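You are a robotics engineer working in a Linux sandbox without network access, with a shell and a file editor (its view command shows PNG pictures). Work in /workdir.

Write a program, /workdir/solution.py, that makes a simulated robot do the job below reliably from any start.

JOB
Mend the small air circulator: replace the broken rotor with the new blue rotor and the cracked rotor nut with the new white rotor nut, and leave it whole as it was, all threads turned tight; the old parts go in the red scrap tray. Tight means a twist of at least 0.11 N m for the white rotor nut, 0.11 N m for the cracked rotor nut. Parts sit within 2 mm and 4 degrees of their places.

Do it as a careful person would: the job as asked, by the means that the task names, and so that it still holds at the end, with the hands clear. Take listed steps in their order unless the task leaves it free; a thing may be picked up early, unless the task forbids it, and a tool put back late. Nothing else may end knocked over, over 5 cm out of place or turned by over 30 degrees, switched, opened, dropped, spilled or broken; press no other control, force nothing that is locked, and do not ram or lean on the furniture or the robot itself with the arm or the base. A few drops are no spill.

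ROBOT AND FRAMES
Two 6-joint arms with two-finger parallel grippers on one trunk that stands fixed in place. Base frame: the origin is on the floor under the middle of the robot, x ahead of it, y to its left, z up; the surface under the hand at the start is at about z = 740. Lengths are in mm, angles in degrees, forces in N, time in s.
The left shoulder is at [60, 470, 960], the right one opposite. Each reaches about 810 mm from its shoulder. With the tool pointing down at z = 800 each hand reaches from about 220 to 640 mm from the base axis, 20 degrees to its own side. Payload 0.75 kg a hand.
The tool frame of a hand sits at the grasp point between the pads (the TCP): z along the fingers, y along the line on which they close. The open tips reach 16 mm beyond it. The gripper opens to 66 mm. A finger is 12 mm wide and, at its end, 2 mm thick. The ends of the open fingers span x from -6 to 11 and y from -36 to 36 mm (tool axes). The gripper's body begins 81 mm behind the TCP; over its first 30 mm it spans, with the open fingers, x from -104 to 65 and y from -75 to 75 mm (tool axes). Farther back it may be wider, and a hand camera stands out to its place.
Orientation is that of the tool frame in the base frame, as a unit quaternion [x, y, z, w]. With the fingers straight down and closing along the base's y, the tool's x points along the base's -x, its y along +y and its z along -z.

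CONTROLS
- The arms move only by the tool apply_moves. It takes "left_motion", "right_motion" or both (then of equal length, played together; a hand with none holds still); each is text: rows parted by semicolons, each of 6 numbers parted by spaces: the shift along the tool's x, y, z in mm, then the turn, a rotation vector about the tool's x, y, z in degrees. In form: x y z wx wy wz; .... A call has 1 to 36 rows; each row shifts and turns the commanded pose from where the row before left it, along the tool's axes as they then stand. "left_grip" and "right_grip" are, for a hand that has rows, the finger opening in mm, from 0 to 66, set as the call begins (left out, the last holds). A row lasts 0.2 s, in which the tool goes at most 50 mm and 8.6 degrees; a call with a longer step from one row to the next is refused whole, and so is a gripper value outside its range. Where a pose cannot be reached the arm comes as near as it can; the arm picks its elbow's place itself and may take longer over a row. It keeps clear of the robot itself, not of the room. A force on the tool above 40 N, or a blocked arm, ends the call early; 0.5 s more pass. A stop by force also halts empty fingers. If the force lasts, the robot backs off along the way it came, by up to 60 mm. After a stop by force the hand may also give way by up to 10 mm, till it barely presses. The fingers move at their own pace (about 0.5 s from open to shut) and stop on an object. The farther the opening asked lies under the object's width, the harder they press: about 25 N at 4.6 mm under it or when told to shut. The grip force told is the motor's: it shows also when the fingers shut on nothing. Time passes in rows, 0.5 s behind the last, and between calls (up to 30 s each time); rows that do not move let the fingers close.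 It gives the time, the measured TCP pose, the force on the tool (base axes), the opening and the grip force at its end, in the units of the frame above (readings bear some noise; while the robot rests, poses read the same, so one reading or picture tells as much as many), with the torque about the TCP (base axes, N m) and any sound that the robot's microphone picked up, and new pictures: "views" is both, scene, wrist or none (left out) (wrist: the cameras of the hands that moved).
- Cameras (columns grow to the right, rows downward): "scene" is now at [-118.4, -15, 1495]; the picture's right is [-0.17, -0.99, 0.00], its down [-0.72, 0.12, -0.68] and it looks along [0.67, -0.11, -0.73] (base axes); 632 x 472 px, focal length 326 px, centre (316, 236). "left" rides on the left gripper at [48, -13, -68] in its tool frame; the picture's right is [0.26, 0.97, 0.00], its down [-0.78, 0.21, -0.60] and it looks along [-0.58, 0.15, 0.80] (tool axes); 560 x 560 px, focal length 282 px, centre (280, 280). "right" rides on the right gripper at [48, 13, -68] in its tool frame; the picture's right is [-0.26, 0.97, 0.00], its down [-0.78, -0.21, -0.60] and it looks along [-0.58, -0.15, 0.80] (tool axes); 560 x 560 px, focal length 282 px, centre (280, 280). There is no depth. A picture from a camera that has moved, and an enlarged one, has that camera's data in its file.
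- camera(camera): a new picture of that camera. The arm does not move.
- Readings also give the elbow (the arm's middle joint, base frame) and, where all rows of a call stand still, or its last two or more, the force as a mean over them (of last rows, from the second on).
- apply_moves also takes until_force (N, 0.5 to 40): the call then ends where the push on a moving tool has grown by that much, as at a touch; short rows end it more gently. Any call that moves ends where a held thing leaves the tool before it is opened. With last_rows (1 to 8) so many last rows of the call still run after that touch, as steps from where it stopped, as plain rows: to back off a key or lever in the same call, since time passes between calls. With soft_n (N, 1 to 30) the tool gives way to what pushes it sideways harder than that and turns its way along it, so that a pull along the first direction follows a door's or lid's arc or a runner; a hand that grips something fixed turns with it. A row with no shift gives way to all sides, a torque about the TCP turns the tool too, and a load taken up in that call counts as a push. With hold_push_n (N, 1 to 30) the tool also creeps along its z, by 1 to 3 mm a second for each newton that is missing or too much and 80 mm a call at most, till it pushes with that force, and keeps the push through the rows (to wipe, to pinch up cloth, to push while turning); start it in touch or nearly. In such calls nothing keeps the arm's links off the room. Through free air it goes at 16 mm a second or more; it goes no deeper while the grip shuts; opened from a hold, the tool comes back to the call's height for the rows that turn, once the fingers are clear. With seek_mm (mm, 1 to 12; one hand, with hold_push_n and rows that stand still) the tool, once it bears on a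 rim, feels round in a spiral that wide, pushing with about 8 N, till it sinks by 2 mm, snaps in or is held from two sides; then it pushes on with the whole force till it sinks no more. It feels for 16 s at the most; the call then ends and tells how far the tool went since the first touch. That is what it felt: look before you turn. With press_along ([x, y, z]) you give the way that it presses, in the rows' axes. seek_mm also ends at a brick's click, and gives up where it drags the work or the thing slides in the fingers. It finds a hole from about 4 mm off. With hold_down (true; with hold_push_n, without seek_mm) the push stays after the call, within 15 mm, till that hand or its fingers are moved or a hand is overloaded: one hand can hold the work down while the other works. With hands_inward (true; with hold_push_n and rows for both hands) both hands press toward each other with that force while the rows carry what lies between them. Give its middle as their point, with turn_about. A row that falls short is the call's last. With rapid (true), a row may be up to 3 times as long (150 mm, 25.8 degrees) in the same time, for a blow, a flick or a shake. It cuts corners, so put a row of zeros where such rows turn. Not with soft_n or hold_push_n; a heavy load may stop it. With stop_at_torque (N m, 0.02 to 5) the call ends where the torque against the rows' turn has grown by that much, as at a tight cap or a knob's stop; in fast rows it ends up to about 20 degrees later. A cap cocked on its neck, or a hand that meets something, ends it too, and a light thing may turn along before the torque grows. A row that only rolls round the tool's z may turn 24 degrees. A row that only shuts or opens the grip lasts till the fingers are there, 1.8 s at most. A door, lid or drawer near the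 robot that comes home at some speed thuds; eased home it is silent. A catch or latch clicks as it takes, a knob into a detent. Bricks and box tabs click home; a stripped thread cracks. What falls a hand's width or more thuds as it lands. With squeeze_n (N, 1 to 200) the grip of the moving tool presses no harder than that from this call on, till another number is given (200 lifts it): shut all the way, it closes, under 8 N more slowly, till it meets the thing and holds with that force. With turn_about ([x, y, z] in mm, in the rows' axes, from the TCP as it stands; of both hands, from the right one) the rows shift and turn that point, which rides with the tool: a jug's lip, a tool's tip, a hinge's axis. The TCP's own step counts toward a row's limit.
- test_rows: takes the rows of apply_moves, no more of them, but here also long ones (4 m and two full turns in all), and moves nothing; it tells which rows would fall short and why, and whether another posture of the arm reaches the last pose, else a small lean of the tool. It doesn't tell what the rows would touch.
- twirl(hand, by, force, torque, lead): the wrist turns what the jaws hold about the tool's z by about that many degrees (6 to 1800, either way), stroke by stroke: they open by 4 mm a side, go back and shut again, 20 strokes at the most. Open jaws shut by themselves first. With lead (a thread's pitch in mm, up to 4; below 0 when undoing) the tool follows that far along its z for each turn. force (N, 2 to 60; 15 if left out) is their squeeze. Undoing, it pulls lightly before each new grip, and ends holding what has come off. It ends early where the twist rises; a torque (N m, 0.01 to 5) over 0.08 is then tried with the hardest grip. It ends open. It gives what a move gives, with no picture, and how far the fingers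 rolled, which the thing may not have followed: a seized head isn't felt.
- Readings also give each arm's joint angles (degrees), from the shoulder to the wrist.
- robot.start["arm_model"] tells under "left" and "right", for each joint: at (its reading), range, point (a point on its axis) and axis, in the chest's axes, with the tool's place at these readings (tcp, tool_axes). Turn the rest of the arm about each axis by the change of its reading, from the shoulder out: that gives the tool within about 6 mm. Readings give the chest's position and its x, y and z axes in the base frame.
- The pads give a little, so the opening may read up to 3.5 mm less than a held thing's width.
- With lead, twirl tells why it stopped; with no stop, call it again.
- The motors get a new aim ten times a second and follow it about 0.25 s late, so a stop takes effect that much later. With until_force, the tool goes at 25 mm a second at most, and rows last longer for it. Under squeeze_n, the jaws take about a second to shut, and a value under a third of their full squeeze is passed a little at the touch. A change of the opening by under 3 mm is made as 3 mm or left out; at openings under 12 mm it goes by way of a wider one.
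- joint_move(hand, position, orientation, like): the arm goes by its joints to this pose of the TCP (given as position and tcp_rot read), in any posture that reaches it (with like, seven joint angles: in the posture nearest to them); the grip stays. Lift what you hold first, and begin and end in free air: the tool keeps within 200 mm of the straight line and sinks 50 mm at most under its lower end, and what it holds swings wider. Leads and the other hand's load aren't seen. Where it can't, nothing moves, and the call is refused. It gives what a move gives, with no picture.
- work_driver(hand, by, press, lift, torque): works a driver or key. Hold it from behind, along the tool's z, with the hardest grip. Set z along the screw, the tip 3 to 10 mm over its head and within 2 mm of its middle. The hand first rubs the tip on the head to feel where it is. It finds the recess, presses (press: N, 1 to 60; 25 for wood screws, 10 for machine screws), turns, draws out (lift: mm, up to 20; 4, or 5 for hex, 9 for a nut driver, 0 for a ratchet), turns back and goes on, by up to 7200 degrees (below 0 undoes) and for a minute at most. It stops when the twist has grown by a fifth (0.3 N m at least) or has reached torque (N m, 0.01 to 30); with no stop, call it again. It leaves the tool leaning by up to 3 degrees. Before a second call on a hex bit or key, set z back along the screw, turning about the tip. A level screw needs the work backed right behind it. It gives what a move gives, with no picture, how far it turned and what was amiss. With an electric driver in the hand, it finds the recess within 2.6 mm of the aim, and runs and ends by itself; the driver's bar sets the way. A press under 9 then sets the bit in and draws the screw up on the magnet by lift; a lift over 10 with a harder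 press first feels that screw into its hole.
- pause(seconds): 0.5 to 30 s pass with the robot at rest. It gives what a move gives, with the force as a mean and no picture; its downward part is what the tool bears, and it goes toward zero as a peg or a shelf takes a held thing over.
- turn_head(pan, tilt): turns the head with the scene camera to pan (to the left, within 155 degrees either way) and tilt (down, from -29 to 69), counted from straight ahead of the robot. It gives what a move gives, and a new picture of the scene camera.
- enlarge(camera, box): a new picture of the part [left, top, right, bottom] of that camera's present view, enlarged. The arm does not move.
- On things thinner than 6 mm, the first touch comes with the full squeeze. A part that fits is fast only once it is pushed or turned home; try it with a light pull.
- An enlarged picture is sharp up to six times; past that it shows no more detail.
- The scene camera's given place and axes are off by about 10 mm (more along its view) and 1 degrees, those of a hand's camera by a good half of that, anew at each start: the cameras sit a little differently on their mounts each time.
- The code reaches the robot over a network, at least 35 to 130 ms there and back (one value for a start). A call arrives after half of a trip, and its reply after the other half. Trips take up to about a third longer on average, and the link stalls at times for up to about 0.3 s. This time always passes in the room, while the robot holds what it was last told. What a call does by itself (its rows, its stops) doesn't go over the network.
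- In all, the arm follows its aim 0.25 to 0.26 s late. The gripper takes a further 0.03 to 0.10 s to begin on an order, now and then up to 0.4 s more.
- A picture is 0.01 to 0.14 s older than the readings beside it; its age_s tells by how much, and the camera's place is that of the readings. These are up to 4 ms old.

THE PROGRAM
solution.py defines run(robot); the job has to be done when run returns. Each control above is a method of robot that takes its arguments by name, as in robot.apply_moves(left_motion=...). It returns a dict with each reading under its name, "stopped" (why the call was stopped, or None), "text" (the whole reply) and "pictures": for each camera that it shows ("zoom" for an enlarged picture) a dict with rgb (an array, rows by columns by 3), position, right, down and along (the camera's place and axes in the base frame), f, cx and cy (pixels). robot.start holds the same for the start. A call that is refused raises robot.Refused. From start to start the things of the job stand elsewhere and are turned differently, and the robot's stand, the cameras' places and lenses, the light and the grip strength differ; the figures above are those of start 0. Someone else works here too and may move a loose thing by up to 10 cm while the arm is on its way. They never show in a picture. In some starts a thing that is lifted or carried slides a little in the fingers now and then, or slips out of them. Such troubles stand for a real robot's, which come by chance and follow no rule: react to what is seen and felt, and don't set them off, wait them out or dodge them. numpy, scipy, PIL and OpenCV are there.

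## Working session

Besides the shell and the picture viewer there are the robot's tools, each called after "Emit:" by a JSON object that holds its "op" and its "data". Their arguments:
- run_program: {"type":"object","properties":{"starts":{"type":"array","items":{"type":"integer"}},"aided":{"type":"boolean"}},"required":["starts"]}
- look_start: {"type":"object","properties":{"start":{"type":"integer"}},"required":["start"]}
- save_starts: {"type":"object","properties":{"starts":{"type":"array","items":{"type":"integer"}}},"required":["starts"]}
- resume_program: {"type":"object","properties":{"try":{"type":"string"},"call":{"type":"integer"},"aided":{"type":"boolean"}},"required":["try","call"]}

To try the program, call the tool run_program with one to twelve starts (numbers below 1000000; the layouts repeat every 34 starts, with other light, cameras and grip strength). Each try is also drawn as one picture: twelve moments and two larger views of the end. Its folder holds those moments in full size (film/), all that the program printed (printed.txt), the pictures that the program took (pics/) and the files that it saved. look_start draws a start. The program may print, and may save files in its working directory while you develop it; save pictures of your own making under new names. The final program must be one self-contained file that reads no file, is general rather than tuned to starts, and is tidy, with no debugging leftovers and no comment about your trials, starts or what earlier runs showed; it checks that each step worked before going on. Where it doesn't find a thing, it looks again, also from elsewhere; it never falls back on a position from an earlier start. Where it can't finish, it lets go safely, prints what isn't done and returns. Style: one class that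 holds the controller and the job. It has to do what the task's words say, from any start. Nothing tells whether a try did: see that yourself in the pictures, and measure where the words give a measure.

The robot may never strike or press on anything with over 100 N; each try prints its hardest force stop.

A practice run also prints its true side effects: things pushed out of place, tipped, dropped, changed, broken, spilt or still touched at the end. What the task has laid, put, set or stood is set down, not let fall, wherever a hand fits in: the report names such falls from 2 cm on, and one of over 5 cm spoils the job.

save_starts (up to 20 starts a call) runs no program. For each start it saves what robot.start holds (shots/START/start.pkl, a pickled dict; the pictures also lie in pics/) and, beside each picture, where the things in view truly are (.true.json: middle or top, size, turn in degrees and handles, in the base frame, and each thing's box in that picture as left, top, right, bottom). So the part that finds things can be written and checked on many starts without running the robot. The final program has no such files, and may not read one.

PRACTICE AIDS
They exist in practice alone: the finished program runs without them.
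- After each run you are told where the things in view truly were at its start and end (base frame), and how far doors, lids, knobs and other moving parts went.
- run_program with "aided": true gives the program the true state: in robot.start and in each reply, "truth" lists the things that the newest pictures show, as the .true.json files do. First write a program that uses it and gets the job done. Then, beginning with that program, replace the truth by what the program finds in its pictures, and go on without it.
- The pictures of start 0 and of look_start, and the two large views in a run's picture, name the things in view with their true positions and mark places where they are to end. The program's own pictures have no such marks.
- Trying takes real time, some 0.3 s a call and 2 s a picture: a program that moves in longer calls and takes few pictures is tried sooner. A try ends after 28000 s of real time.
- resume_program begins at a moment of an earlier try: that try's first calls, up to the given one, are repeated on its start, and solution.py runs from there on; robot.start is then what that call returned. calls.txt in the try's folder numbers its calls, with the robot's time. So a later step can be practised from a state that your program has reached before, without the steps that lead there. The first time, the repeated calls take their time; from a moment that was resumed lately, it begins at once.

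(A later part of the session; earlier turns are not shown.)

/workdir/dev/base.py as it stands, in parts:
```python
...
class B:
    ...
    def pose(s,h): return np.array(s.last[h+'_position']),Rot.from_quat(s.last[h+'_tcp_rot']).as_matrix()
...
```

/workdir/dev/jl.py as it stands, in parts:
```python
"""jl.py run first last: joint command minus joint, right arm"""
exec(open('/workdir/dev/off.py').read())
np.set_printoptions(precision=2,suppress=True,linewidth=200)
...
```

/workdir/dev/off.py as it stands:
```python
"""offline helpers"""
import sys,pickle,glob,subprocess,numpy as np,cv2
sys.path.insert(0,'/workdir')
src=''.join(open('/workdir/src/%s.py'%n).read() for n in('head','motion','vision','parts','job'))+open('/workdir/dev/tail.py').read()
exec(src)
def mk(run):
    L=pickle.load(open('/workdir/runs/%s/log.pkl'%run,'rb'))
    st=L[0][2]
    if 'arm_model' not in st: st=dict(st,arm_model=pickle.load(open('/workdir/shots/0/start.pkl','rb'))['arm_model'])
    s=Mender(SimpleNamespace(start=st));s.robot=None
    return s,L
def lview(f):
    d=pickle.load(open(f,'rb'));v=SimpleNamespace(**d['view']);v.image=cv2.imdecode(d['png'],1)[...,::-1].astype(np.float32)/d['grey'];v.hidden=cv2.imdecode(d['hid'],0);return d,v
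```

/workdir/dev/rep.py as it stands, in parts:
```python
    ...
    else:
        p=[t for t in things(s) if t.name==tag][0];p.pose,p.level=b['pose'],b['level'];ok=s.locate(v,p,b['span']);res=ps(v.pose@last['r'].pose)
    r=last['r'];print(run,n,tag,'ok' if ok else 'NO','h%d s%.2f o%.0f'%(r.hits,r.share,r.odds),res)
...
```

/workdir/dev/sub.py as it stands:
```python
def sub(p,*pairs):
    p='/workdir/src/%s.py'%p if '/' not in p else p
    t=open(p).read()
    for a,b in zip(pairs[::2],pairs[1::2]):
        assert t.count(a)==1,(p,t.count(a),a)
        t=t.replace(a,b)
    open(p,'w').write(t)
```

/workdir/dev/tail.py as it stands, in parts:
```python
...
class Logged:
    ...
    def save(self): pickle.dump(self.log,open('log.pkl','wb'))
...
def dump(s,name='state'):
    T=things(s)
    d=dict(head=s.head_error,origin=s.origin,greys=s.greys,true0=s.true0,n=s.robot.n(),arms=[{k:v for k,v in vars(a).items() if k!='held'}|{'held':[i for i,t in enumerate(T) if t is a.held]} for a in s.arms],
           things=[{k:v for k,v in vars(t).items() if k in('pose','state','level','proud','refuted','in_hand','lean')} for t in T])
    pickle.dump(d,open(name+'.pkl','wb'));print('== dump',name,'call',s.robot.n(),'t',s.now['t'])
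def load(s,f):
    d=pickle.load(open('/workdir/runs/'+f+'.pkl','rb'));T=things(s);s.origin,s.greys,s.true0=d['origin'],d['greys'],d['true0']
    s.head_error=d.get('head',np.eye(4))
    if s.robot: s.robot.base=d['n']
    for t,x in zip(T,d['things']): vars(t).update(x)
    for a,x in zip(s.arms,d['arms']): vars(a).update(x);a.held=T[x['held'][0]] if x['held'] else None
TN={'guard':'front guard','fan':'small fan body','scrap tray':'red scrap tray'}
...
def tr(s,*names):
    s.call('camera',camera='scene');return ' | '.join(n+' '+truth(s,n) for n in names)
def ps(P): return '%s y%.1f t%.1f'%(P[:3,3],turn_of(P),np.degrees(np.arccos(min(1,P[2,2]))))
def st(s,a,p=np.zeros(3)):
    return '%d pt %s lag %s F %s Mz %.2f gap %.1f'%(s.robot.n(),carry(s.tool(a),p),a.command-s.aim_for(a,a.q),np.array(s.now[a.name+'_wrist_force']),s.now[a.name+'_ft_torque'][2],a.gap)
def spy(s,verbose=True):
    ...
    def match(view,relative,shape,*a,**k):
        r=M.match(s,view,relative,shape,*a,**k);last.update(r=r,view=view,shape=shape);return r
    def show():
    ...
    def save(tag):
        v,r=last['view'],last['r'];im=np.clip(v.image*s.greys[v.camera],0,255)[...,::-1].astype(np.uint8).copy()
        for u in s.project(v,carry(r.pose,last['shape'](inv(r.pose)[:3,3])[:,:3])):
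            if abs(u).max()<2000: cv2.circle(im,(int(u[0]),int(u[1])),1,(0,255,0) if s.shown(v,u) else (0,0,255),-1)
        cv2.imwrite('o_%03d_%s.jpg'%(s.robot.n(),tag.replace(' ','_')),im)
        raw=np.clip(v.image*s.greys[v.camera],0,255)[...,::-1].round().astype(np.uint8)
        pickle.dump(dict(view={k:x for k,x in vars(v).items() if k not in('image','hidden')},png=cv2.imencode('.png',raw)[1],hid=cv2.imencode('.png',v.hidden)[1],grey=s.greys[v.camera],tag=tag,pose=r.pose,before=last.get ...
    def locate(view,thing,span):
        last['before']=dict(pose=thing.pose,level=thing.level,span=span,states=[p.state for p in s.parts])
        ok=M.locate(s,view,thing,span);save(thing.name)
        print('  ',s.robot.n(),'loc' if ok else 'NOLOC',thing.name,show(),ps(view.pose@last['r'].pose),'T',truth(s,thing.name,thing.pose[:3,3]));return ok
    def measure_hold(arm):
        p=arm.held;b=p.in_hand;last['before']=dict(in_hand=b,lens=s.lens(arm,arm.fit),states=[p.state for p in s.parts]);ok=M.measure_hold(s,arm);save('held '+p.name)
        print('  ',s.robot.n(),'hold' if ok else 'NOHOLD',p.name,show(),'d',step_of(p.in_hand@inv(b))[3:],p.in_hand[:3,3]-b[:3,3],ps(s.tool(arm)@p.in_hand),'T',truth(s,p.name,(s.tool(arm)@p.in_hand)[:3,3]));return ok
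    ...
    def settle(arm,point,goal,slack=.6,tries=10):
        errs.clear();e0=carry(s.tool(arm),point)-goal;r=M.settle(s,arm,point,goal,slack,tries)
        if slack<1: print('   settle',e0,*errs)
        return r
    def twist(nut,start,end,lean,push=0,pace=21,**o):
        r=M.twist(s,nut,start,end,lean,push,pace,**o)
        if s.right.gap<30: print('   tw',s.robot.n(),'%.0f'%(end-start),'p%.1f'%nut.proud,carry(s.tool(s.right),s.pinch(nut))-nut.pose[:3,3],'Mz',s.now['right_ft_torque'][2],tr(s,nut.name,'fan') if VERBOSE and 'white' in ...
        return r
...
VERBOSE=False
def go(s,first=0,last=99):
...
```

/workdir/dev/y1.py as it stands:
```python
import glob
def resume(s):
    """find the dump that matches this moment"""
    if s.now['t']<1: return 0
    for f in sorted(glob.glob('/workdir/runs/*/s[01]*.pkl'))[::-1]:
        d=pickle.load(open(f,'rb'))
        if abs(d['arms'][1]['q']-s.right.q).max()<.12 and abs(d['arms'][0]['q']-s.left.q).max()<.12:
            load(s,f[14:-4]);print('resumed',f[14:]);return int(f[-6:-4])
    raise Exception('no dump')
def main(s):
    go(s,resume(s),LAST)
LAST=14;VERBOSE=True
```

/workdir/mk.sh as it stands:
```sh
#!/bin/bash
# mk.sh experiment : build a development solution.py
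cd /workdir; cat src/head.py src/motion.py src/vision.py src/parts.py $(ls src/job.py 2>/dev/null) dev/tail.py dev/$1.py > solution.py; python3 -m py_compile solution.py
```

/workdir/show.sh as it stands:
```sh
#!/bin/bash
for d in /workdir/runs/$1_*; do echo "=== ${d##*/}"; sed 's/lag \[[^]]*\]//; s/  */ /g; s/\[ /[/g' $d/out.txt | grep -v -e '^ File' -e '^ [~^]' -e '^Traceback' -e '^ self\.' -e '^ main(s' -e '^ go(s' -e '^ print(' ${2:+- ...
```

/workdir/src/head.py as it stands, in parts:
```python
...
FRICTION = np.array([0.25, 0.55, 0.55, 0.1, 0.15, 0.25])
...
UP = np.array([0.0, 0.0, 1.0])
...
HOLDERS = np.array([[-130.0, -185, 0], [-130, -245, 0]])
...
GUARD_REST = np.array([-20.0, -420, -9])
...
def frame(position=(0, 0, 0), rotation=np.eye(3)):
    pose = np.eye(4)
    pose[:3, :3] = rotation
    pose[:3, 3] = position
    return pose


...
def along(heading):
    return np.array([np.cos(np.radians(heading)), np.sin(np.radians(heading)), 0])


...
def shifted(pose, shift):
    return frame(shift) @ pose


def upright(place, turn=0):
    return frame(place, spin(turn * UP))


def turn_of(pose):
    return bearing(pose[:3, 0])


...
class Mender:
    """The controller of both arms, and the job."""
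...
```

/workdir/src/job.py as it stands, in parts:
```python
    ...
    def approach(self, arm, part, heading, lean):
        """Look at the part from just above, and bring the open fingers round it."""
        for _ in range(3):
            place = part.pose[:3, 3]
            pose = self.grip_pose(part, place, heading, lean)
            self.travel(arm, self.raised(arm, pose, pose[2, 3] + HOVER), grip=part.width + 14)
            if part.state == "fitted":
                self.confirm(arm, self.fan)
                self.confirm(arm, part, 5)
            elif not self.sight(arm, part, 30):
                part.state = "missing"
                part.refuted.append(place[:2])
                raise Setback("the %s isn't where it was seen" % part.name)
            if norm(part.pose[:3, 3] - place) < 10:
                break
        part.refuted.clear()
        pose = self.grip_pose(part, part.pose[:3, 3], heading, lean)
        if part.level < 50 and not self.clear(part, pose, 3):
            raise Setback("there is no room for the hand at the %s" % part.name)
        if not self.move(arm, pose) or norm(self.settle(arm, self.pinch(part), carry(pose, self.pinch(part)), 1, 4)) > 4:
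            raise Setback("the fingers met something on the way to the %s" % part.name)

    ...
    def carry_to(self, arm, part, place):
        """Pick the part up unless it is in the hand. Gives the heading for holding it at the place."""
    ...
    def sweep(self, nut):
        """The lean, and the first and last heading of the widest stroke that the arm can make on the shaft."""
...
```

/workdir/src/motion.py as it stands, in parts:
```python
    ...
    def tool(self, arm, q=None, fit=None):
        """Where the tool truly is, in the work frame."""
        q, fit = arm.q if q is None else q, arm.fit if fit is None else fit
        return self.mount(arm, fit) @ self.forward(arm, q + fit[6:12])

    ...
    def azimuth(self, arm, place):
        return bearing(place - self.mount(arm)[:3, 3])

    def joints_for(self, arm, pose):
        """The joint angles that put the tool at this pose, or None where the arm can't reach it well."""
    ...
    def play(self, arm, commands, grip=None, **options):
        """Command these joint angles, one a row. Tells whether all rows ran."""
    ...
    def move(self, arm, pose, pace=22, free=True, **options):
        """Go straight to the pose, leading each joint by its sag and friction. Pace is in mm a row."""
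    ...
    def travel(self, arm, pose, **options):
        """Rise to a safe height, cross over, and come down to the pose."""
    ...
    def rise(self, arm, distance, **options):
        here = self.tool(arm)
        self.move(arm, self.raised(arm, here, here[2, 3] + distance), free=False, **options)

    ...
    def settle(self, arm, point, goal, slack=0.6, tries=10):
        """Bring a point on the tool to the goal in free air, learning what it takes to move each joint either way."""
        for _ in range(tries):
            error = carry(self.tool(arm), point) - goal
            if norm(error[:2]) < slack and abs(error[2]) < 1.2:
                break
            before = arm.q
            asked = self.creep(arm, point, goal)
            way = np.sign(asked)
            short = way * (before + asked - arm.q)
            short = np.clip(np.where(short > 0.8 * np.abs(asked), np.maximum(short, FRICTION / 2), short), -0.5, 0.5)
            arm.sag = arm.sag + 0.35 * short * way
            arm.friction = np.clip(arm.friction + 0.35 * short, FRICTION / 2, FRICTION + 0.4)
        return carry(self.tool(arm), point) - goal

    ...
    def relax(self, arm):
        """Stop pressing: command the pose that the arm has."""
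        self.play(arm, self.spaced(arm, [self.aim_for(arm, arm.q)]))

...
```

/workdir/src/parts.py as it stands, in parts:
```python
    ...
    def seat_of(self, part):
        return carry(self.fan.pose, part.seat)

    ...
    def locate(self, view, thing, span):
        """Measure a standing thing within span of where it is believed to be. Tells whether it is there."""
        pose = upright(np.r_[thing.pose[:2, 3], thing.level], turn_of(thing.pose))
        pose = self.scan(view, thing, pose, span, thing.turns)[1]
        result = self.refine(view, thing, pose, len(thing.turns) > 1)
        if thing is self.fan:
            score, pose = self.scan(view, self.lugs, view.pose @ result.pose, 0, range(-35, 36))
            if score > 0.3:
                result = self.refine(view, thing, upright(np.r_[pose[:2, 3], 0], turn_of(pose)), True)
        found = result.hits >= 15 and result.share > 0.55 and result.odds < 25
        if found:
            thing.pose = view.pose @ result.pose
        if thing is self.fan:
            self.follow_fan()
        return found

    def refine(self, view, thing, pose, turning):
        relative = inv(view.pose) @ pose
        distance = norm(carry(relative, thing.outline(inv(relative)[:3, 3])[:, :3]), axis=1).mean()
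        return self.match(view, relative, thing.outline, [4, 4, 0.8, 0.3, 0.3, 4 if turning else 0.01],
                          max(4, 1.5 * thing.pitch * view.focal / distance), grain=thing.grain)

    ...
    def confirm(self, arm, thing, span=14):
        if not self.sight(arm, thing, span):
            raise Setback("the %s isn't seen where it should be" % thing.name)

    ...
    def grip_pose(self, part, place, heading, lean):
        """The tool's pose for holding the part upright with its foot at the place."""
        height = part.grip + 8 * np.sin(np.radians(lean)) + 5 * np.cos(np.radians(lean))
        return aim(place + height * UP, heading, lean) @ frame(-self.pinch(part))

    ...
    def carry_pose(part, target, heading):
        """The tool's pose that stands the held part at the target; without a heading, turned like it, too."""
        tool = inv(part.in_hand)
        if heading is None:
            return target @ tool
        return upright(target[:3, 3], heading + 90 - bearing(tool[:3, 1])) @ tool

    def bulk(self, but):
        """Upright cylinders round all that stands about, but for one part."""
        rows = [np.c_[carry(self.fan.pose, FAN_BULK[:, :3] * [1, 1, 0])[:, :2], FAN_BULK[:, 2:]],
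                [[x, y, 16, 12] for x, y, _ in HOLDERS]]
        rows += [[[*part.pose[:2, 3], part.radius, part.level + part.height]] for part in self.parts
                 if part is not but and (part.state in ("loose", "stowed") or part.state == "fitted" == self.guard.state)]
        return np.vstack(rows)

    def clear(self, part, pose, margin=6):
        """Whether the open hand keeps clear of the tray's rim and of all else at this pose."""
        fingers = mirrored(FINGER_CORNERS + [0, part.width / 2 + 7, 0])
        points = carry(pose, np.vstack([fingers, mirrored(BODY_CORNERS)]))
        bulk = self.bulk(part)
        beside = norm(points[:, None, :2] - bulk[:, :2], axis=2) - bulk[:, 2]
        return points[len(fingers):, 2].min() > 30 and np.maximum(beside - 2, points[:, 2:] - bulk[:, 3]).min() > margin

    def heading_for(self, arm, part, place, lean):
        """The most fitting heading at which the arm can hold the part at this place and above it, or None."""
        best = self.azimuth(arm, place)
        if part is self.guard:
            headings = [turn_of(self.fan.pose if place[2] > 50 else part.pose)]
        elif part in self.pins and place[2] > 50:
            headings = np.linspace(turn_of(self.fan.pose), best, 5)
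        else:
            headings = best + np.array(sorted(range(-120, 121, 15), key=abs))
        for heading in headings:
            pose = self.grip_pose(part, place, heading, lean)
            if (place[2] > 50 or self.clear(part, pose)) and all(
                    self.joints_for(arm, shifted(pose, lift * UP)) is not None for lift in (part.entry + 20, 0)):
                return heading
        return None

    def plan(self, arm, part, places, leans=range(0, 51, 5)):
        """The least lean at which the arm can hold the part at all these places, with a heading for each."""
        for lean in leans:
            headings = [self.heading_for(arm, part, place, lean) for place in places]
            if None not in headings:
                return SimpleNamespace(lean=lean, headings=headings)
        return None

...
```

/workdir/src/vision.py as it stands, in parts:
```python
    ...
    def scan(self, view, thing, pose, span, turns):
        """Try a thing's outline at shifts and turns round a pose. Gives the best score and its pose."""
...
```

```bash
cd /workdir && cat > /tmp/e.py <<'EOF'
exec(open('/workdir/dev/sub.py').read())
sub('parts','''            score, pose = self.scan(view, self.lugs, view.pose @ result.pose, 0, range(-35, 36))
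            if score > 0.3:
                result = self.refine(view, thing, upright(np.r_[pose[:2, 3], 0], turn_of(pose)), True)
''','''            pose = self.scan(view, self.lugs, view.pose @ result.pose, 0, range(-35, 36))[1]
            turned = self.refine(view, thing, upright(np.r_[pose[:2, 3], 0], turn_of(pose)), True)
            if turned.hits >= result.hits + (6 if abs(turn_of(inv(pose) @ thing.pose)) > 3 else -3):
                result = turned
''')
t=open('/workdir/dev/tail.py').read()
t=t.replace("ok=M.locate(s,view,thing,span);save(thing.name)","ok=M.locate(s,view,thing,span)\n        if thing is s.fan: last['r']=min(last['rs'][-2:],key=lambda r:norm(view.pose@r.pose-thing.pose))\n        save(thing.name)")
t=t.replace("last.update(r=r,view=view,shape=shape);return r","last.update(r=r,view=view,shape=shape,rs=last.get('rs',[])[-3:]+[r]);return r")
t=t.replace("'in_hand','lean')","'in_hand','lean','idle_twist')")
t=t.replace("vars(a).update(x);a.held","vars(a).update(x);a.friction=x.get('friction',FRICTION.copy());a.held")
t=t.replace("if slack<1: print('   settle',e0,*errs)","if slack<1: print('   settle',e0,len(errs),*errs[-2:],'fr',(arm.friction*100).astype(int))")
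t=t.replace("""'Mz',s.now['right_ft_torque'][2],tr(s,nut.name,'fan') if VERBOSE and 'white' in nut.name else '')""","""'Mz',s.now['right_ft_torque'][2],'j6 %.2f'%((s.right.command-s.right.q)[5]),tr(s,nut.name,'fan') if VERBOSE and 'white' in nut.name else '')""")
open('/workdir/dev/tail.py','w').write(t)
t=open('/workdir/dev/rep.py').read()
t=t.replace("res=ps(v.pose@last['r'].pose)","res=ps(p.pose)")
open('/workdir/dev/rep.py','w').write(t)
EOF
python3 /tmp/e.py; python3 dev/rep.py '041*' fan | sed 's/  */ /g' | awk '{print $1,$2,$4,$5,$6,$(NF-1)}' | grep -v 'start5 [4-9]' | sed 's/041_//' | grep -e NO -e ' 30[089]' -e 202 -e 243 -e 148| paste - - - ; cat dev/lay.py; grep -h 'dump s08' runs/041_*/out.txt
```

```text
start0 300 ok h60 s0.50 y0.7	start0 308 ok h65 s0.53 y0.7	start0 388 NO h69 s0.54 y1.3
start12 202 ok h60 s0.52 y0.1	start12 309 ok h91 s0.99 y3.5	start12 485 NO h30 s0.26 y11.1
start12 491 NO h26 s0.21 y11.1	start12 497 NO h28 s0.28 y11.1	start5 148 ok h107 s1.00 y-2.5
start5 243 ok h51 s0.69 y-2.3		
import json,numpy as np,pickle
for i in range(34):
    th=[]
    for c in ('scene','left','right'):
        th+=json.load(open(f'shots/{i}/pics/000_{c}.true.json'))['things']
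    def g(n):
        for t in th:
            if t['name']==n and 'centre' in t: return t
    s=pickle.load(open(f'shots/{i}/start.pkl','rb'))
    f=np.array(g('small fan body')['centre']);o=''
    for n in ('white rotor nut','blue rotor','red scrap tray','fan parts board'):
        t=g(n)
        if t is None: o+=' None';continue
        p=np.array(t['centre']);o+=' | %s y%d R%d L%d'%((p-f)[:2].astype(int).tolist(),t['yaw'],np.hypot(p[0]-60,p[1]+470),np.hypot(p[0]-60,p[1]-470)) if n!='fan parts board' else ''
    print(i,f[:2].astype(int).tolist(),g('small fan body')['yaw'],'R%d'%np.hypot(f[0]-60,f[1]+470),o)
== dump s08 call 408 t 604.4
== dump s08 call 294 t 475.4
== dump s08 call 352 t 567.3
```

```bash
cd /workdir && cat > dev/t_plan.py <<'EOF'
exec(open('/workdir/dev/off.py').read())
import json
for i in range(34):
    th=[]
    for c in ('scene','left','right'): th+=json.load(open(f'/workdir/shots/{i}/pics/000_{c}.true.json'))['things']
    g=lambda n:[t for t in th if t['name']==n and 'centre' in t][0]
    s=Mender(SimpleNamespace(start=pickle.load(open(f'/workdir/shots/{i}/start.pkl','rb'))))
    s.origin=np.r_[g('small fan body')['centre'][:2],749]
    for t,n in((s.new_nut,'white rotor nut'),(s.new_rotor,'blue rotor'),(s.tray,'red scrap tray')):
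        t.pose=upright(np.r_[np.array(g(n)['centre'][:2])-s.origin[:2],0],g(n)['yaw']+90);t.state='loose'
    s.guard.state='loose';s.guard.pose=upright(GUARD_REST);s.guard.level=-9
    for p,h in zip(s.pins,HOLDERS): p.state='stowed';p.pose=frame(h+UP);p.level=1
    o='%d %s sw%d'%(i,s.origin[:2].astype(int),s.sweep(s.old_nut)[0])
    for p in(s.new_rotor,s.new_nut):
        d=s.plan(s.right,p,[p.pose[:3,3],s.seat_of(p)],range(0,21,5))
        o+=' | %s '%p.pose[:2,3].astype(int)+('direct %d h%d'%(d.lean,d.headings[0]-s.azimuth(s.right,p.pose[:3,3])) if d else 'relay %s'%[getattr(s.plan(a,p,[p.pose[:3,3]]),'lean',None) for a in s.arms])
        p.state='fitted'
    print(o.replace('  ',' '))
EOF
python3 dev/t_plan.py; ./mk.sh y1
```

```text
0 [ 470 -235] sw0 | [ 50 174] direct 10 h-15 | [-144  2] direct 15 h0
1 [420 -85] sw0 | [ 50 174] relay [0, None] | [ -41 -150] direct 15 h60
2 [ 470 -185] sw0 | [ 50 174] relay [25, None] | [-180 -186] direct 0 h0
3 [ 420 -185] sw0 | [ 50 174] direct 10 h-30 | [ -27 -188] direct 0 h0
4 [ 520 -235] sw0 | [ 50 174] relay [None, None] | [ -92 -202] direct 0 h0
5 [ 470 -135] sw0 | [ 50 174] relay [15, None] | [-167 -65] direct 0 h15
6 [420 -85] sw0 | [ 50 174] relay [0, None] | [ 37 -177] direct 0 h30
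7 [470 -35] sw12 | [ 50 174] relay [0, None] | [-160 -192] direct 10 h-15
8 [ 470 -135] sw0 | [ 50 174] relay [15, None] | [-88 141] direct 0 h15
9 [ 420 -185] sw0 | [ 50 174] direct 10 h-30 | [  7 -161] direct 5 h119
10 [ 470 -135] sw0 | [ 50 174] relay [15, None] | [-153 -87] direct 0 h30
11 [ 420 -135] sw0 | [-49 191] direct 10 h0 | [-147 -81] direct 0 h30
12 [ 520 -235] sw0 | [ 50 174] relay [None, None] | [ -21 -162] direct 0 h-75
13 [420 -85] sw0 | [ 50 174] relay [0, None] | [ -94 -169] direct 0 h-30
14 [ 420 -235] sw0 | [ 50 174] direct 0 h0 | [ -37 -172] direct 0 h15
15 [420 -85] sw0 | [ 50 174] relay [0, None] | [ 39 -183] direct 0 h0
16 [ 470 -135] sw0 | [ 50 174] relay [15, None] | [-169  24] direct 0 h-15
17 [ 520 -185] sw0 | [ 50 174] relay [35, None] | [-133  70] direct 15 h-30
18 [ 470 -135] sw0 | [ 50 174] relay [15, None] | [-173 -36] direct 0 h0
19 [420 -85] sw0 | [ 50 174] relay [0, None] | [ -21 -180] direct 0 h0
20 [470 -85] sw0 | [ 29 183] relay [0, None] | [-135 -22] direct 15 h-30
21 [ 420 -185] sw0 | [ 50 174] direct 10 h-30 | [-57 164] direct 0 h30
22 [ 520 -185] sw0 | [ 50 174] relay [35, None] | [-115 -143] direct 0 h75
23 [ 420 -185] sw0 | [ 50 174] direct 10 h-30 | [ -24 -134] relay [None, 25]
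24 [ 470 -185] sw0 | [ 50 174] relay [25, None] | [ -30 -183] direct 0 h0
25 [420 -85] sw0 | [ 50 174] relay [0, None] | [-141 -138] direct 0 h-30
26 [470 -35] sw12 | [ 50 174] relay [0, None] | [ 20 -178] direct 10 h15
27 [ 470 -135] sw0 | [ 50 174] relay [15, None] | [-157 -78] direct 0 h29
28 [470 -85] sw0 | [ 50 174] relay [5, None] | [ 13 -137] relay [None, 25]
29 [420 -85] sw0 | [ 50 174] relay [0, None] | [ -32 -179] direct 0 h0
30 [ 570 -185] sw8 | [ -2 183] relay [30, 40] | [ 16 -135] relay [None, 25]
31 [ 520 -135] sw0 | [-35 185] relay [5, 30] | [-154 -193] direct 0 h0
32 [ 470 -135] sw0 | [ 50 174] relay [15, None] | [-178 -121] direct 0 h0
33 [470 -35] sw12 | [ 50 174] relay [0, None] | [-149  30] direct 10 h-120
```

Emit:
{"op": "resume_program", "data": {"try": "runs/041_start5", "call": 352, "aided": true}}

```text
start 5: the program ran to its end; ended at 567 s after 0 calls; force stops 0; side effects: none; picture: runs/042_start5/film.png
truly, at the start (base frame, mm): blue rotor middle [520.0, 39.0, 763.0], turned -90.0 degrees; front guard middle [470.0, -135.0, 864.0], turned -90.0 degrees; white rotor nut middle [303.0, -200.0, 758.0], turned 144.0 degrees; guard pin middle [470.0, -43.0, 854.0], turned -90.0 degrees; guard pin middle [470.0, -227.0, 854.0], turned -90.0 degrees; broken rotor middle [463.0, -138.0, 835.0], turned -90.0 degrees; cracked rotor nut middle [470.0, -135.0, 858.0], turned -90.0 degrees; red scrap tray top [450.0, 219.0, 753.0], turned -90.0 degrees; small fan body middle [470.0, -135.0, 804.0], turned -90.0 degrees; red scrap tray middle [450.0, 219.0, 760.0], turned -90.0 degrees; fan parts board middle [450.0, -70.0, 750.0], turned -90.0 degrees
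truly, at the end (base frame, mm): blue rotor middle [465.0, -137.0, 835.0], turned -127.0 degrees; front guard middle [449.0, -556.0, 761.0], turned -92.0 degrees; white rotor nut middle [303.0, -200.0, 758.0], turned 144.0 degrees; broken rotor middle [475.0, 208.0, 767.0], turned -36.0 degrees; cracked rotor nut middle [374.0, 215.0, 762.0], turned -70.0 degrees; red scrap tray top [450.0, 219.0, 753.0], turned -90.0 degrees; small fan body middle [468.0, -134.0, 804.0], turned -88.0 degrees; fan parts board middle [450.0, -70.0, 750.0], turned -90.0 degrees; small air circulator leaflet middle [751.0, -91.0, 873.0], turned -91.0 degrees; red scrap tray middle [450.0, 219.0, 760.0], turned -90.0 degrees
```

```bash
cd /workdir && ./show.sh 042 '' 170 | head -150
```

```text
=== 042_start5
 raise Exception('no dump')
Exception: no dump
real time 0 cpu 1
```

```bash
cd /workdir && cat > /tmp/e.py <<'EOF'
exec(open('/workdir/dev/sub.py').read())
sub('parts','''    def clear(self, part, pose, margin=6):
        """Whether the open hand keeps clear of the tray's rim and of all else at this pose."""
''','''    def clearance(self, part, pose):
        """How far the open hand keeps from the tray's rim and from all else at this pose."""
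''','''        return points[len(fingers):, 2].min() > 30 and np.maximum(beside - 2, points[:, 2:] - bulk[:, 3]).min() > margin
''','''        return min(points[len(fingers):, 2].min() - 27, np.maximum(beside - 2, points[:, 2:] - bulk[:, 3]).min())
''','''            headings = best + np.array(sorted(range(-120, 121, 15), key=abs))
        for heading in headings:
            pose = self.grip_pose(part, place, heading, lean)
            if (place[2] > 50 or self.clear(part, pose)) and all(
                    self.joints_for(arm, shifted(pose, lift * UP)) is not None for lift in (part.entry + 20, 0)):
                return heading
''','''            headings = best + np.array(sorted(range(-120, 121, 15), key=abs))
        poses = [self.grip_pose(part, place, heading, lean) for heading in headings]
        rooms = [10 if place[2] > 50 else min(self.clearance(part, pose), 10) for pose in poses]
        for k in sorted(range(len(poses)), key=lambda k: 0.4 * k - rooms[k]):
            if rooms[k] > 3 and all(self.joints_for(arm, shifted(poses[k], lift * UP)) is not None
                                    for lift in (part.entry + 20, 0)):
                return headings[k]
''')
sub('job','not self.clear(part, pose, 3)','self.clearance(part, pose) < 2')
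t=open('/workdir/dev/y1.py').read()
a=t.index("    for f in sorted(glob");b=t.index("def main")
t=t[:a]+'''    L=[]
    for f in sorted(glob.glob('/workdir/runs/*/s[01]*.pkl'))[::-1]:
        d=pickle.load(open(f,'rb'));L.append((abs(d['arms'][1]['q']-s.right.q).max()+abs(d['arms'][0]['q']-s.left.q).max(),len(L),f))
    e,_,f=min(L);print('resumed',f[14:],e)
    if e>2: raise Exception('no dump')
    load(s,f[14:-4]);return int(f[-6:-4])
'''+t[b:]
open('/workdir/dev/y1.py','w').write(t)
EOF
python3 /tmp/e.py; python3 dev/t_plan.py | cut -d' ' -f1,4- | sed 's/\[ */[/g;s/  */ /g;s/direct/d/g' | paste - - ; ./mk.sh y1
```

```text
0 -235] sw0 | [50 174] d 10 h-15 | [-144 2] d 10 h0	1 sw0 | [50 174] relay [0, None] | [-41 -150] d 10 h60
2 -185] sw0 | [50 174] relay [25, None] | [-180 -186] d 0 h0	3 -185] sw0 | [50 174] d 10 h-30 | [-27 -188] d 0 h15
4 -235] sw0 | [50 174] relay [None, None] | [-92 -202] d 0 h-15	5 -135] sw0 | [50 174] relay [15, None] | [-167 -65] d 0 h15
6 sw0 | [50 174] relay [0, None] | [37 -177] d 0 h-45	7 sw12 | [50 174] relay [0, None] | [-160 -192] d 10 h-30
8 -135] sw0 | [50 174] relay [15, None] | [-88 141] d 0 h45	9 -185] sw0 | [50 174] d 10 h-30 | [7 -161] d 0 h-60
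10 -135] sw0 | [50 174] relay [15, None] | [-153 -87] d 0 h30	11 -135] sw0 | [-49 191] d 10 h-15 | [-147 -81] d 0 h30
12 -235] sw0 | [50 174] relay [None, None] | [-21 -162] d 0 h-75	13 sw0 | [50 174] relay [0, None] | [-94 -169] d 0 h-30
14 -235] sw0 | [50 174] d 0 h0 | [-37 -172] d 0 h15	15 sw0 | [50 174] relay [0, None] | [39 -183] d 0 h29
16 -135] sw0 | [50 174] relay [15, None] | [-169 24] d 0 h-15	17 -185] sw0 | [50 174] relay [35, None] | [-133 70] d 10 h-30
18 -135] sw0 | [50 174] relay [15, None] | [-173 -36] d 0 h15	19 sw0 | [50 174] relay [0, None] | [-21 -180] d 0 h0
20 sw0 | [29 183] relay [0, None] | [-135 -22] d 15 h-45	21 -185] sw0 | [50 174] d 10 h-30 | [-57 164] d 0 h30
22 -185] sw0 | [50 174] relay [35, None] | [-115 -143] d 0 h75	23 -185] sw0 | [50 174] d 10 h-30 | [-24 -134] d 20 h14
24 -185] sw0 | [50 174] relay [25, None] | [-30 -183] d 0 h15	25 sw0 | [50 174] relay [0, None] | [-141 -138] d 0 h30
26 sw12 | [50 174] relay [0, None] | [20 -178] d 10 h15	27 -135] sw0 | [50 174] relay [15, None] | [-157 -78] d 0 h29
28 sw0 | [50 174] relay [5, None] | [13 -137] d 20 h15	29 sw0 | [50 174] relay [0, None] | [-32 -179] d 0 h0
30 -185] sw8 | [-2 183] relay [30, 40] | [16 -135] d 20 h45	31 -135] sw0 | [-35 185] relay [5, 25] | [-154 -193] d 0 h0
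32 -135] sw0 | [50 174] relay [15, None] | [-178 -121] d 0 h0	33 sw12 | [50 174] relay [0, None] | [-149 30] d 10 h-30
```

Emit:
{"op": "resume_program", "data": {"try": "runs/041_start5", "call": 352, "aided": true}}

```text
start 5: the program ran to its end; ended at 866 s after 259 calls; force stops 0; side effects: sf pin0 is still touched; picture: runs/043_start5/film.png
truly, at the start (base frame, mm): blue rotor middle [520.0, 39.0, 763.0], turned -90.0 degrees; front guard middle [470.0, -135.0, 864.0], turned -90.0 degrees; white rotor nut middle [303.0, -200.0, 758.0], turned 144.0 degrees; guard pin middle [470.0, -43.0, 854.0], turned -90.0 degrees; guard pin middle [470.0, -227.0, 854.0], turned -90.0 degrees; broken rotor middle [463.0, -138.0, 835.0], turned -90.0 degrees; cracked rotor nut middle [470.0, -135.0, 858.0], turned -90.0 degrees; red scrap tray top [450.0, 219.0, 753.0], turned -90.0 degrees; small fan body middle [470.0, -135.0, 804.0], turned -90.0 degrees; red scrap tray middle [450.0, 219.0, 760.0], turned -90.0 degrees; fan parts board middle [450.0, -70.0, 750.0], turned -90.0 degrees
truly, at the end (base frame, mm): blue rotor middle [460.0, -139.0, 835.0], turned 147.0 degrees; front guard middle [463.0, -139.0, 864.0], turned -118.0 degrees; guard pin middle [506.0, -58.0, 882.0], turned -35.0 degrees; broken rotor middle [475.0, 208.0, 767.0], turned -36.0 degrees; cracked rotor nut middle [374.0, 215.0, 762.0], turned -70.0 degrees; red scrap tray top [450.0, 219.0, 753.0], turned -90.0 degrees; small fan body middle [463.0, -140.0, 804.0], turned -118.0 degrees; fan parts board middle [450.0, -70.0, 750.0], turned -90.0 degrees; small air circulator leaflet middle [751.0, -91.0, 873.0], turned -91.0 degrees; red scrap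 tray middle [450.0, 219.0, 760.0], turned -90.0 degrees
```

```bash
cd /workdir && ./show.sh 043 '' 170 | head -150
```

```text
=== 043_start5
resumed 041_start5/s08.pkl 0.30403257353539614
## 8 setting the white nut on the shaft
 352 approach right white rotor nut hd 77 lean 0
 356 loc white rotor nut h45 s0.67 o1 [-167.2 -64.6 0.4] y0.0 t0.0 T [-167, -65, 0] y234 t0
 shut 362 pt [-165.8 -63.2 12.1] F [1.3 2.8 0. ] Mz 0.01 gap 23.5
 367 hold white rotor nut h25 s0.74 o1 d [0.1 0.1 -0. ] [-0.3 -0.3 -0.7] [-2.1 1.2 126.9] y-37.7 t0.1 T [-2, 2, 126] y196 t0
 368 loc fan h85 s0.87 o0 [-1.9 1. 0.5] y1.8 t0.1 T [-2, 1, 0] y2 t0
 settle [-1. -0.5 0.6] 8 [-2.2 -1.4 -4.4] [-0.6 -0.7 -2. ] fr [36 77 55 10 12 25]
 378 creep [-2.1 1. 109.5] 0 err [1.5 0.9 2.2] Fz 1.0
 379 creep [-2.1 1. 105.5] 0 err [1.2 1.1 4.7] Fz 3.6
 382 hold white rotor nut h26 s0.72 o0 d [0. 0.1 -0. ] [0.1 -0.1 -0.1] [-0.7 2. 131.2] y-37.4 t0.5 T [-1, 3, 130] y196 t1
 383 loc fan h87 s0.90 o0 [-2.3 1.2 -0.2] y1.9 t0.1 T [-2, 1, 0] y2 t0
 settle [-0.3 -0.9 -1.4] 8 [-0.7 -0.5 -0.1] [0.4 0.3 0. ] fr [31 86 55 10 17 25]
 393 creep [-2.4 1.2 108.8] 0 err [1.3 0.8 1.4] Fz 3.1
 394 creep [-2.4 1.2 104.8] 0 err [1.3 0.7 5.4] Fz 6.4
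 settle [-0.3 0.9 1.8] 1 [0.2 -0.4 -0.3] fr [29 89 55 10 17 25]
 398 creep [-0.9 1.2 108.8] 0 err [0.8 -0.2 1.3] Fz 3.3
 399 creep [-0.9 1.2 104.8] 0 err [1.1 -0.1 5.3] Fz 7.3
 402 hold white rotor nut h25 s0.71 o0 d [-0. 0. 0.] [-0. 0. -0.1] [-2.8 2.2 126.1] y-37.4 t0.2 T [-2, 3, 125] y196 t0
 403 loc fan h85 s0.88 o0 [-2.4 1.1 -0.3] y1.9 t0.0 T [-2, 1, 0] y2 t0
 settle [-1.1 -0.6 -1.8] 2 [1. 1. 1.4] [0.3 0.2 -0.4] fr [29 81 55 10 12 25]
 407 creep [-3.6 2.2 108.7] 0 err [0.9 0.9 1.7] Fz 2.6
 408 creep [-3.6 2.2 104.7] 0 err [1. 0.9 5.7] Fz 5.6
 settle [0.9 1.2 4. ] 8 [-0.6 -0.7 -0.4] [0.1 0.7 -0.5] fr [31 76 55 10 7 25]
 419 creep [-2.5 -0.3 108.7] 0 err [-0. 0.6 1.5] Fz 0.9
 420 creep [-2.5 -0.3 104.7] 0 err [0. 0.6 2.7] Fz 2.2
 settle [0.2 1.5 2.8] 5 [-1. -0.5 -0.7] [0.2 0.4 1. ] fr [29 93 55 10 14 25]
 428 creep [-1.4 2.2 108.7] 0 err [-0.2 -0.1 1.6] Fz 4.4
 429 creep [-1.4 2.2 104.7] 0 err [0.6 0.5 5.5] Fz 7.1
 432 hold white rotor nut h26 s0.72 o0 d [-0. -0.1 0. ] [0. 0. -0.1] [-4. 0.2 125.3] y-37.5 t0.2 T [-4, 1, 125] y196 t0
 433 loc fan h84 s0.89 o0 [-4.3 -0.4 -0. ] y1.9 t0.1 T [-5, -1, 0] y2 t0
 settle [-0.6 0.3 2.5] 7 [-0.5 -0.1 -0.5] [-0.3 0.1 -0.5] fr [37 95 55 10 18 25]
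 442 creep [-5.9 -0.4 109. ] 0 err [1.2 0.6 1.3] Fz 2.9
 443 creep [-5.9 -0.4 105. ] 0 err [1.3 0.6 5.3] Fz 7.0
 settle [0.1 -2. -1.7] 3 [0.3 1.3 1.6] [-0. -0.1 -0.6] fr [33 87 55 10 12 25]
 449 creep [-3.4 -1.5 109. ] 0 err [-0. -0.3 0.5] Fz 3.2
 450 creep [-3.4 -1.5 105. ] 0 err [-0.1 -0.2 4.3] Fz 6.7
 settle [-0.3 -0.2 2. ] 3 [-0.4 -0. -2.2] [-0.3 0.2 0.6] fr [33 91 55 10 14 25]
 456 creep [-4.4 1.1 109. ] 0 err [1.6 0. 1.3] Fz 2.3
 457 creep [-4.4 1.1 105. ] 0 err [1.4 -0.3 5.2] Fz 3.7
 460 hold white rotor nut h27 s0.77 o0 d [-0. -0. 0.] [0. 0. -0.1] [-5.2 -0.3 127.6] y-37.7 t0.1 T [-5, 0, 127] y196 t0
 461 loc fan h85 s0.88 o0 [-4.5 -1. -0.2] y1.8 t0.1 T [-5, -1, 0] y2 t0
 settle [1.1 -0.5 0.6] 3 [-0.1 1. 0.6] [-0.2 -0.3 -0.3] fr [32 89 55 10 7 25]
 466 creep [-5.7 -2. 108.8] 0 err [0.5 -0. -1.7] Fz 1.1
 467 creep [-5.7 -2. 104.8] 0 err [0.6 -0.1 2.2] Fz 3.0
 468 hold white rotor nut h25 s0.71 o1 d [-0.1 -0.2 0. ] [-0.9 0.2 1.1] [-4.5 -1.4 105.9] y-38.1 t0.2 T [-5, -1, 106] y196 t0
 tw 469 -40 p0.0 [0.5 0.3 11.5] Mz 0.02 j6 0.54 white rotor nut [-5, -1, 106] y156 t0 | fan [-5, -1, 0] y2 t0
== dump s09 call 474 t 684.1
## 9 tightening the white nut
 476 loc fan h111 s0.87 o0 [-5.6 -1. -0.4] y1.9 t0.1 T [-5, -1, 0] y2 t0
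 476 approach right white rotor nut hd 174 lean 0
 479 loc fan h109 s0.84 o0 [-5.2 -0.9 -0.4] y1.9 t0.0 T [-5, -1, 0] y2 t0
 480 loc white rotor nut h53 s0.79 o1 [-4.2 -1.1 106.9] y1.9 t0.0 T [-5, -1, 106] y156 t0
 shut 486 pt [-4.2 -1.2 116.8] F [3.6 3. -1.2] Mz 0.03 gap 23.8
 tw 487 -270 p6.0 [1.5 0.3 10.1] Mz 0.02 j6 0.60 white rotor nut [-3, -2, 106] y246 t1 | fan [-3, -1, -1] y-14 t1
 shut 493 pt [-6.2 -0.8 114.3] F [-5.9 -6.7 0.3] Mz 0.07 gap 23.8
 tw 494 -270 p5.2 [1.6 -4.7 9.7] Mz 0.07 j6 0.44 white rotor nut [-4, -3, 106] y-27 t1 | fan [-4, -4, -1] y-18 t1
 shut 501 pt [-5.2 -3.4 114.4] F [-5.4 -6.9 0.6] Mz -0.01 gap 23.6
 tw 502 -270 p4.5 [-0. -4.1 10. ] Mz 0.1 j6 0.87 white rotor nut [-5, -4, 105] y63 t1 | fan [-6, -5, -1] y-20 t1
 shut 507 pt [-5.8 -4. 113.3] F [-6.7 -9.2 1.2] Mz 0.00 gap 23.6
 tw 508 -270 p3.7 [-0.1 -4.6 8.5] Mz 0.05 j6 0.54 white rotor nut [-5, -5, 103] y152 t0 | fan [-6, -5, 0] y-19 t0
 shut 513 pt [-4.4 -2.8 113.6] F [5.4 2.2 -0.1] Mz 0.04 gap 23.5
 tw 514 -270 p3.0 [0.4 -2.1 11.3] Mz 0.11 j6 0.56 white rotor nut [-5, -3, 104] y243 t2 | fan [-6, -4, -1] y-21 t2
 shut 520 pt [-4.3 -4.5 111. ] F [-2. -3.8 1.5] Mz 0.00 gap 23.5
 tw 521 -270 p2.2 [0.6 -3.1 7. ] Mz 0.05 j6 0.49 white rotor nut [-5, -5, 102] y-29 t0 | fan [-5, -5, 0] y-21 t0
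 shut 526 pt [-5.7 -3.9 111.3] F [-0.1 -2.7 -1.3] Mz 0.02 gap 23.6
 tw 527 -270 p1.5 [-2.3 -1.1 11.5] Mz 0.1 j6 0.37 white rotor nut [-7, -2, 102] y62 t2 | fan [-8, -3, -2] y-28 t2
 shut 532 pt [-4. -4.1 109.3] F [-5.5 -5.4 1.1] Mz 0.10 gap 23.6
 tw 533 -15 p0.7 [0.6 -5. 8. ] Mz 0.08 j6 0.13 white rotor nut [-7, -5, 101] y48 t0 | fan [-7, -5, 0] y-28 t0
 tw 535 -15 p0.7 [0.3 -5.8 7.9] Mz 0.08 j6 0.48 white rotor nut [-7, -5, 101] y33 t0 | fan [-7, -5, 0] y-28 t0
 tw 537 -15 p0.7 [0. -6.3 7.8] Mz 0.09 j6 0.41 white rotor nut [-7, -5, 101] y18 t0 | fan [-7, -5, 0] y-28 t0
 tw 539 -15 p0.6 [-0.4 -6.5 7.5] Mz 0.07 j6 0.33 white rotor nut [-7, -5, 101] y2 t0 | fan [-7, -5, 0] y-28 t0
 tw 541 -15 p0.6 [-1.3 -6.6 7.3] Mz 0.1 j6 0.39 white rotor nut [-7, -5, 101] y-13 t0 | fan [-7, -5, 0] y-28 t0
 tw 543 -15 p0.5 [-1.9 -6.4 7.1] Mz 0.11 j6 0.24 white rotor nut [-7, -5, 101] y-29 t0 | fan [-7, -5, 0] y-28 t0
 tw 545 -15 p0.5 [-2.8 -6.3 6.7] Mz 0.09 j6 0.27 white rotor nut [-7, -5, 101] y-44 t0 | fan [-7, -5, 0] y-28 t0
 tw 547 -15 p0.4 [-3.2 -6. 6.5] Mz 0.12 j6 0.34 white rotor nut [-7, -5, 101] y-58 t0 | fan [-7, -5, 0] y-28 t0
 tw 549 -15 p0.4 [-3.2 -5.7 6.4] Mz 0.11 j6 0.41 white rotor nut [-7, -5, 101] y-73 t0 | fan [-7, -5, 0] y-28 t0
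 tw 551 -15 p0.4 [-3.6 -5.1 6.3] Mz 0.11 j6 0.42 white rotor nut [-7, -5, 101] y-88 t0 | fan [-7, -5, 0] y-28 t0
 tw 553 -15 p0.3 [-3.9 -4.6 6. ] Mz 0.09 j6 0.15 white rotor nut [-7, -5, 100] y257 t0 | fan [-7, -5, 0] y-28 t0
 tw 555 -15 p0.3 [-3.9 -4. 6.1] Mz 0.12 j6 0.18 white rotor nut [-7, -5, 100] y241 t0 | fan [-7, -5, 0] y-28 t0
 tw 557 -15 p0.2 [-3.7 -3.4 6.1] Mz 0.1 j6 0.33 white rotor nut [-7, -5, 100] y226 t0 | fan [-7, -5, 0] y-28 t0
 tw 559 -15 p0.2 [-3.1 -2.9 6. ] Mz 0.1 j6 0.45 white rotor nut [-7, -5, 100] y211 t0 | fan [-7, -5, 0] y-28 t0
 tw 561 -15 p0.2 [-2.7 -2.5 6.2] Mz 0.09 j6 0.34 white rotor nut [-7, -5, 100] y195 t0 | fan [-7, -5, 0] y-28 t0
 tw 563 -15 p0.1 [-2.6 -2. 6.3] Mz 0.26 j6 0.44 white rotor nut [-7, -5, 100] y180 t0 | fan [-7, -5, 0] y-28 t0
 tw 565 -15 p0.1 [-2.1 -1.6 6.4] Mz 0.4 j6 0.79 white rotor nut [-7, -5, 100] y166 t0 | fan [-7, -5, 0] y-28 t0
 571 loc fan h98 s0.87 o0 [-7.1 -5.1 -0.1] y-27.8 t0.1 T [-7, -5, 0] y-28 t0
== dump s10 call 571 t 807.9
## 10 fitting the guard
 573 loc fan h112 s0.86 o0 [-7.3 -4.6 -0.1] y-27.9 t0.1 T [-7, -5, 0] y-28 t0
 573 approach right guard hd -3 lean 0
 576 loc guard h39 s1.00 o0 [-20.8 -421. -9. ] y-2.5 t0.1 T [-21, -421, -9] y-2 t0
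 shut 582 pt [-20. -421.3 29. ] F [-0.6 0.5 1.1] Mz 0.02 gap 40.6
 587 hold guard h93 s0.89 o0 d [0.1 -0.3 0. ] [-0.4 0.1 0.1] [-8. -5. 115.4] y-27.8 t0.6 T [-8, -5, 115] y-28 t0
 settle [-1.2 -1.1 0.9] 3 [-1.3 0.3 0.3] [0.1 -0.1 0.4] fr [35 83 55 10 20 25]
 592 creep [-7.1 -4.6 99.9] 0 err [0.1 -0.5 -0.2] Fz -0.8
 593 creep [-7.1 -4.6 95.9] 0 err [-0.3 -0.3 2.1] Fz 1.3
 594 hold guard h96 s0.92 o0 d [0. -0. -0.] [0. -0. 0.] [-7.5 -4.9 98. ] y-28.3 t0.6 T [-7, -5, 97] y-28 t1
 595 creep [-7.1 -4.6 91.9] 0 err [0.9 1. 2.1] Fz 1.9
== dump s11 call 597 t 843.1
## 11 fitting the second guard pin
 597 approach right guard pin hd 28 lean 10
 601 loc guard pin h43 s1.00 o0 [-130.1 -184.9 1.4] y27.3 t0.0 T [-130, -185, 1] y40 t0
 shut 605 pt [-129.8 -184.6 24. ] F [-1.3 0.1 2.6] Mz 0.08 gap 15.5
 610 hold guard pin h37 s1.00 o1 d [-0.1 -2. 0. ] [-0.8 0.1 0.8] [36.1 77.1 119.9] y42.2 t1.9 T [36, 77, 120] y55 t1
 611 loc fan h51 s0.94 o0 [-6.8 -4.3 0. ] y-27.9 t0.2 T [-7, -5, 0] y-28 t0
 SETBACK 611 []
While fitting the second guard pin: the right arm can't reach a place it needs.
 SETBACK 611 []
While fitting the second guard pin: the right arm can't reach a place it needs.
 SETBACK 611 []
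While fitting the second guard pin: the right arm can't reach a place it needs.
 SETBACK 611 []
While fitting the second guard pin: the right arm can't reach a place it needs.
GAVE UP
real time 395 cpu 4
```

```bash
cd /workdir && python3 - <<'EOF'
t=open('dev/y1.py').read()
t=t[:t.index('def main')]
open('dev/res.py','w').write(t)
open('dev/y1.py','w').write('def main(s):\n    go(s,resume(s),LAST)\nLAST=14;VERBOSE=True\n')
m=open('mk.sh').read().replace('dev/tail.py','dev/tail.py dev/res.py');open('mk.sh','w').write(m)
open('dev/z1.py','w').write('''
def main(s):
    resume(s);arm,nut=s.right,s.new_nut
    heading=s.carry_to(arm,nut,s.seat_of(nut))
    for k,(r,n,w) in enumerate([(0,4,4),(2,4,4),(2,4,4),(2,4,4),(3,4,4),(3,2,4),(2,8,4),(2,4,2)]):
        off=r*along(k*135)
        over=lambda h:shifted(s.carry_pose(nut,s.fan.pose@frame(nut.seat),heading),h*UP+off)
        s.travel(arm,over(25));s.measure_hold(arm);s.confirm(arm,s.fan,8)
        foot=nut.in_hand[:3,3]
        s.move(arm,over(13));s.settle(arm,foot,s.seat_of(nut)+13*UP+off,0.9,2);s.relax(arm)
        print('before',off,n,w,st(s,arm,foot));t0=s.now['t']
        s.play(arm,[arm.command],hold_push_n=n,seek_mm=w,press_along=(-s.tool(arm)[2,:3]).tolist())
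        print(s.now['text'][:420] if k<2 else [l for l in s.now['text'].split('\\n') if 'seek' in l or 'felt' in l or 'touch' in l])
        arm.command,arm.in_step=arm.q,False
        print('after',s.now['t']-t0,st(s,arm,foot),tr(s,nut.name,'fan'))
        s.rise(arm,8);print('rose',st(s,arm,foot),tr(s,nut.name,'fan'));s.rise(arm,12)
''')
EOF
python3 - <<'EOF'
exec(open('/workdir/dev/sub.py').read())
sub('motion','''            short = np.clip(np.where(short > 0.8 * np.abs(asked), np.maximum(short, FRICTION / 2), short), -0.5, 0.5)
            arm.sag = arm.sag + 0.35 * short * way
            arm.friction = np.clip(arm.friction + 0.35 * short, FRICTION / 2, FRICTION + 0.4)
''','''            short = np.clip(np.where(short > 0.8 * np.abs(asked), np.maximum(short, 0.1), short), -0.5, 0.5)
            arm.sag = arm.sag + 0.35 * short * way
            arm.friction = np.clip(arm.friction + 0.35 * short * [1, 0, 0, 0, 1, 0], FRICTION / 2, FRICTION + 0.3)
''','abs(error[2]) < 1.2','abs(error[2]) < 1.6')
EOF
./mk.sh z1
```

```text
(no output)
```

Emit:
{"op": "resume_program", "data": {"try": "runs/041_start5", "call": 352, "aided": true}}

```text
start 5: the program ran to its end; ended at 788 s after 118 calls; force stops 1, the hardest at 40 N; side effects: sf nut is still touched; picture: runs/044_start5/film.png
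truly, at the start (base frame, mm): blue rotor middle [520.0, 39.0, 763.0], turned -90.0 degrees; front guard middle [470.0, -135.0, 864.0], turned -90.0 degrees; white rotor nut middle [303.0, -200.0, 758.0], turned 144.0 degrees; guard pin middle [470.0, -43.0, 854.0], turned -90.0 degrees; guard pin middle [470.0, -227.0, 854.0], turned -90.0 degrees; broken rotor middle [463.0, -138.0, 835.0], turned -90.0 degrees; cracked rotor nut middle [470.0, -135.0, 858.0], turned -90.0 degrees; red scrap tray top [450.0, 219.0, 753.0], turned -90.0 degrees; small fan body middle [470.0, -135.0, 804.0], turned -90.0 degrees; red scrap tray middle [450.0, 219.0, 760.0], turned -90.0 degrees; fan parts board middle [450.0, -70.0, 750.0], turned -90.0 degrees
truly, at the end (base frame, mm): blue rotor middle [469.0, -139.0, 835.0], turned -127.0 degrees; front guard middle [449.0, -556.0, 761.0], turned -92.0 degrees; white rotor nut middle [472.0, -136.0, 882.0], turned 111.0 degrees; broken rotor middle [475.0, 208.0, 767.0], turned -36.0 degrees; cracked rotor nut middle [373.0, 215.0, 762.0], turned -70.0 degrees; red scrap tray top [450.0, 219.0, 753.0], turned -90.0 degrees; small fan body middle [471.0, -136.0, 804.0], turned -89.0 degrees; fan parts board middle [450.0, -70.0, 750.0], turned -90.0 degrees; small air circulator leaflet middle [751.0, -91.0, 873.0], turned -91.0 degrees; red scrap tray middle [450.0, 219.0, 760.0], turned -90.0 degrees
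```

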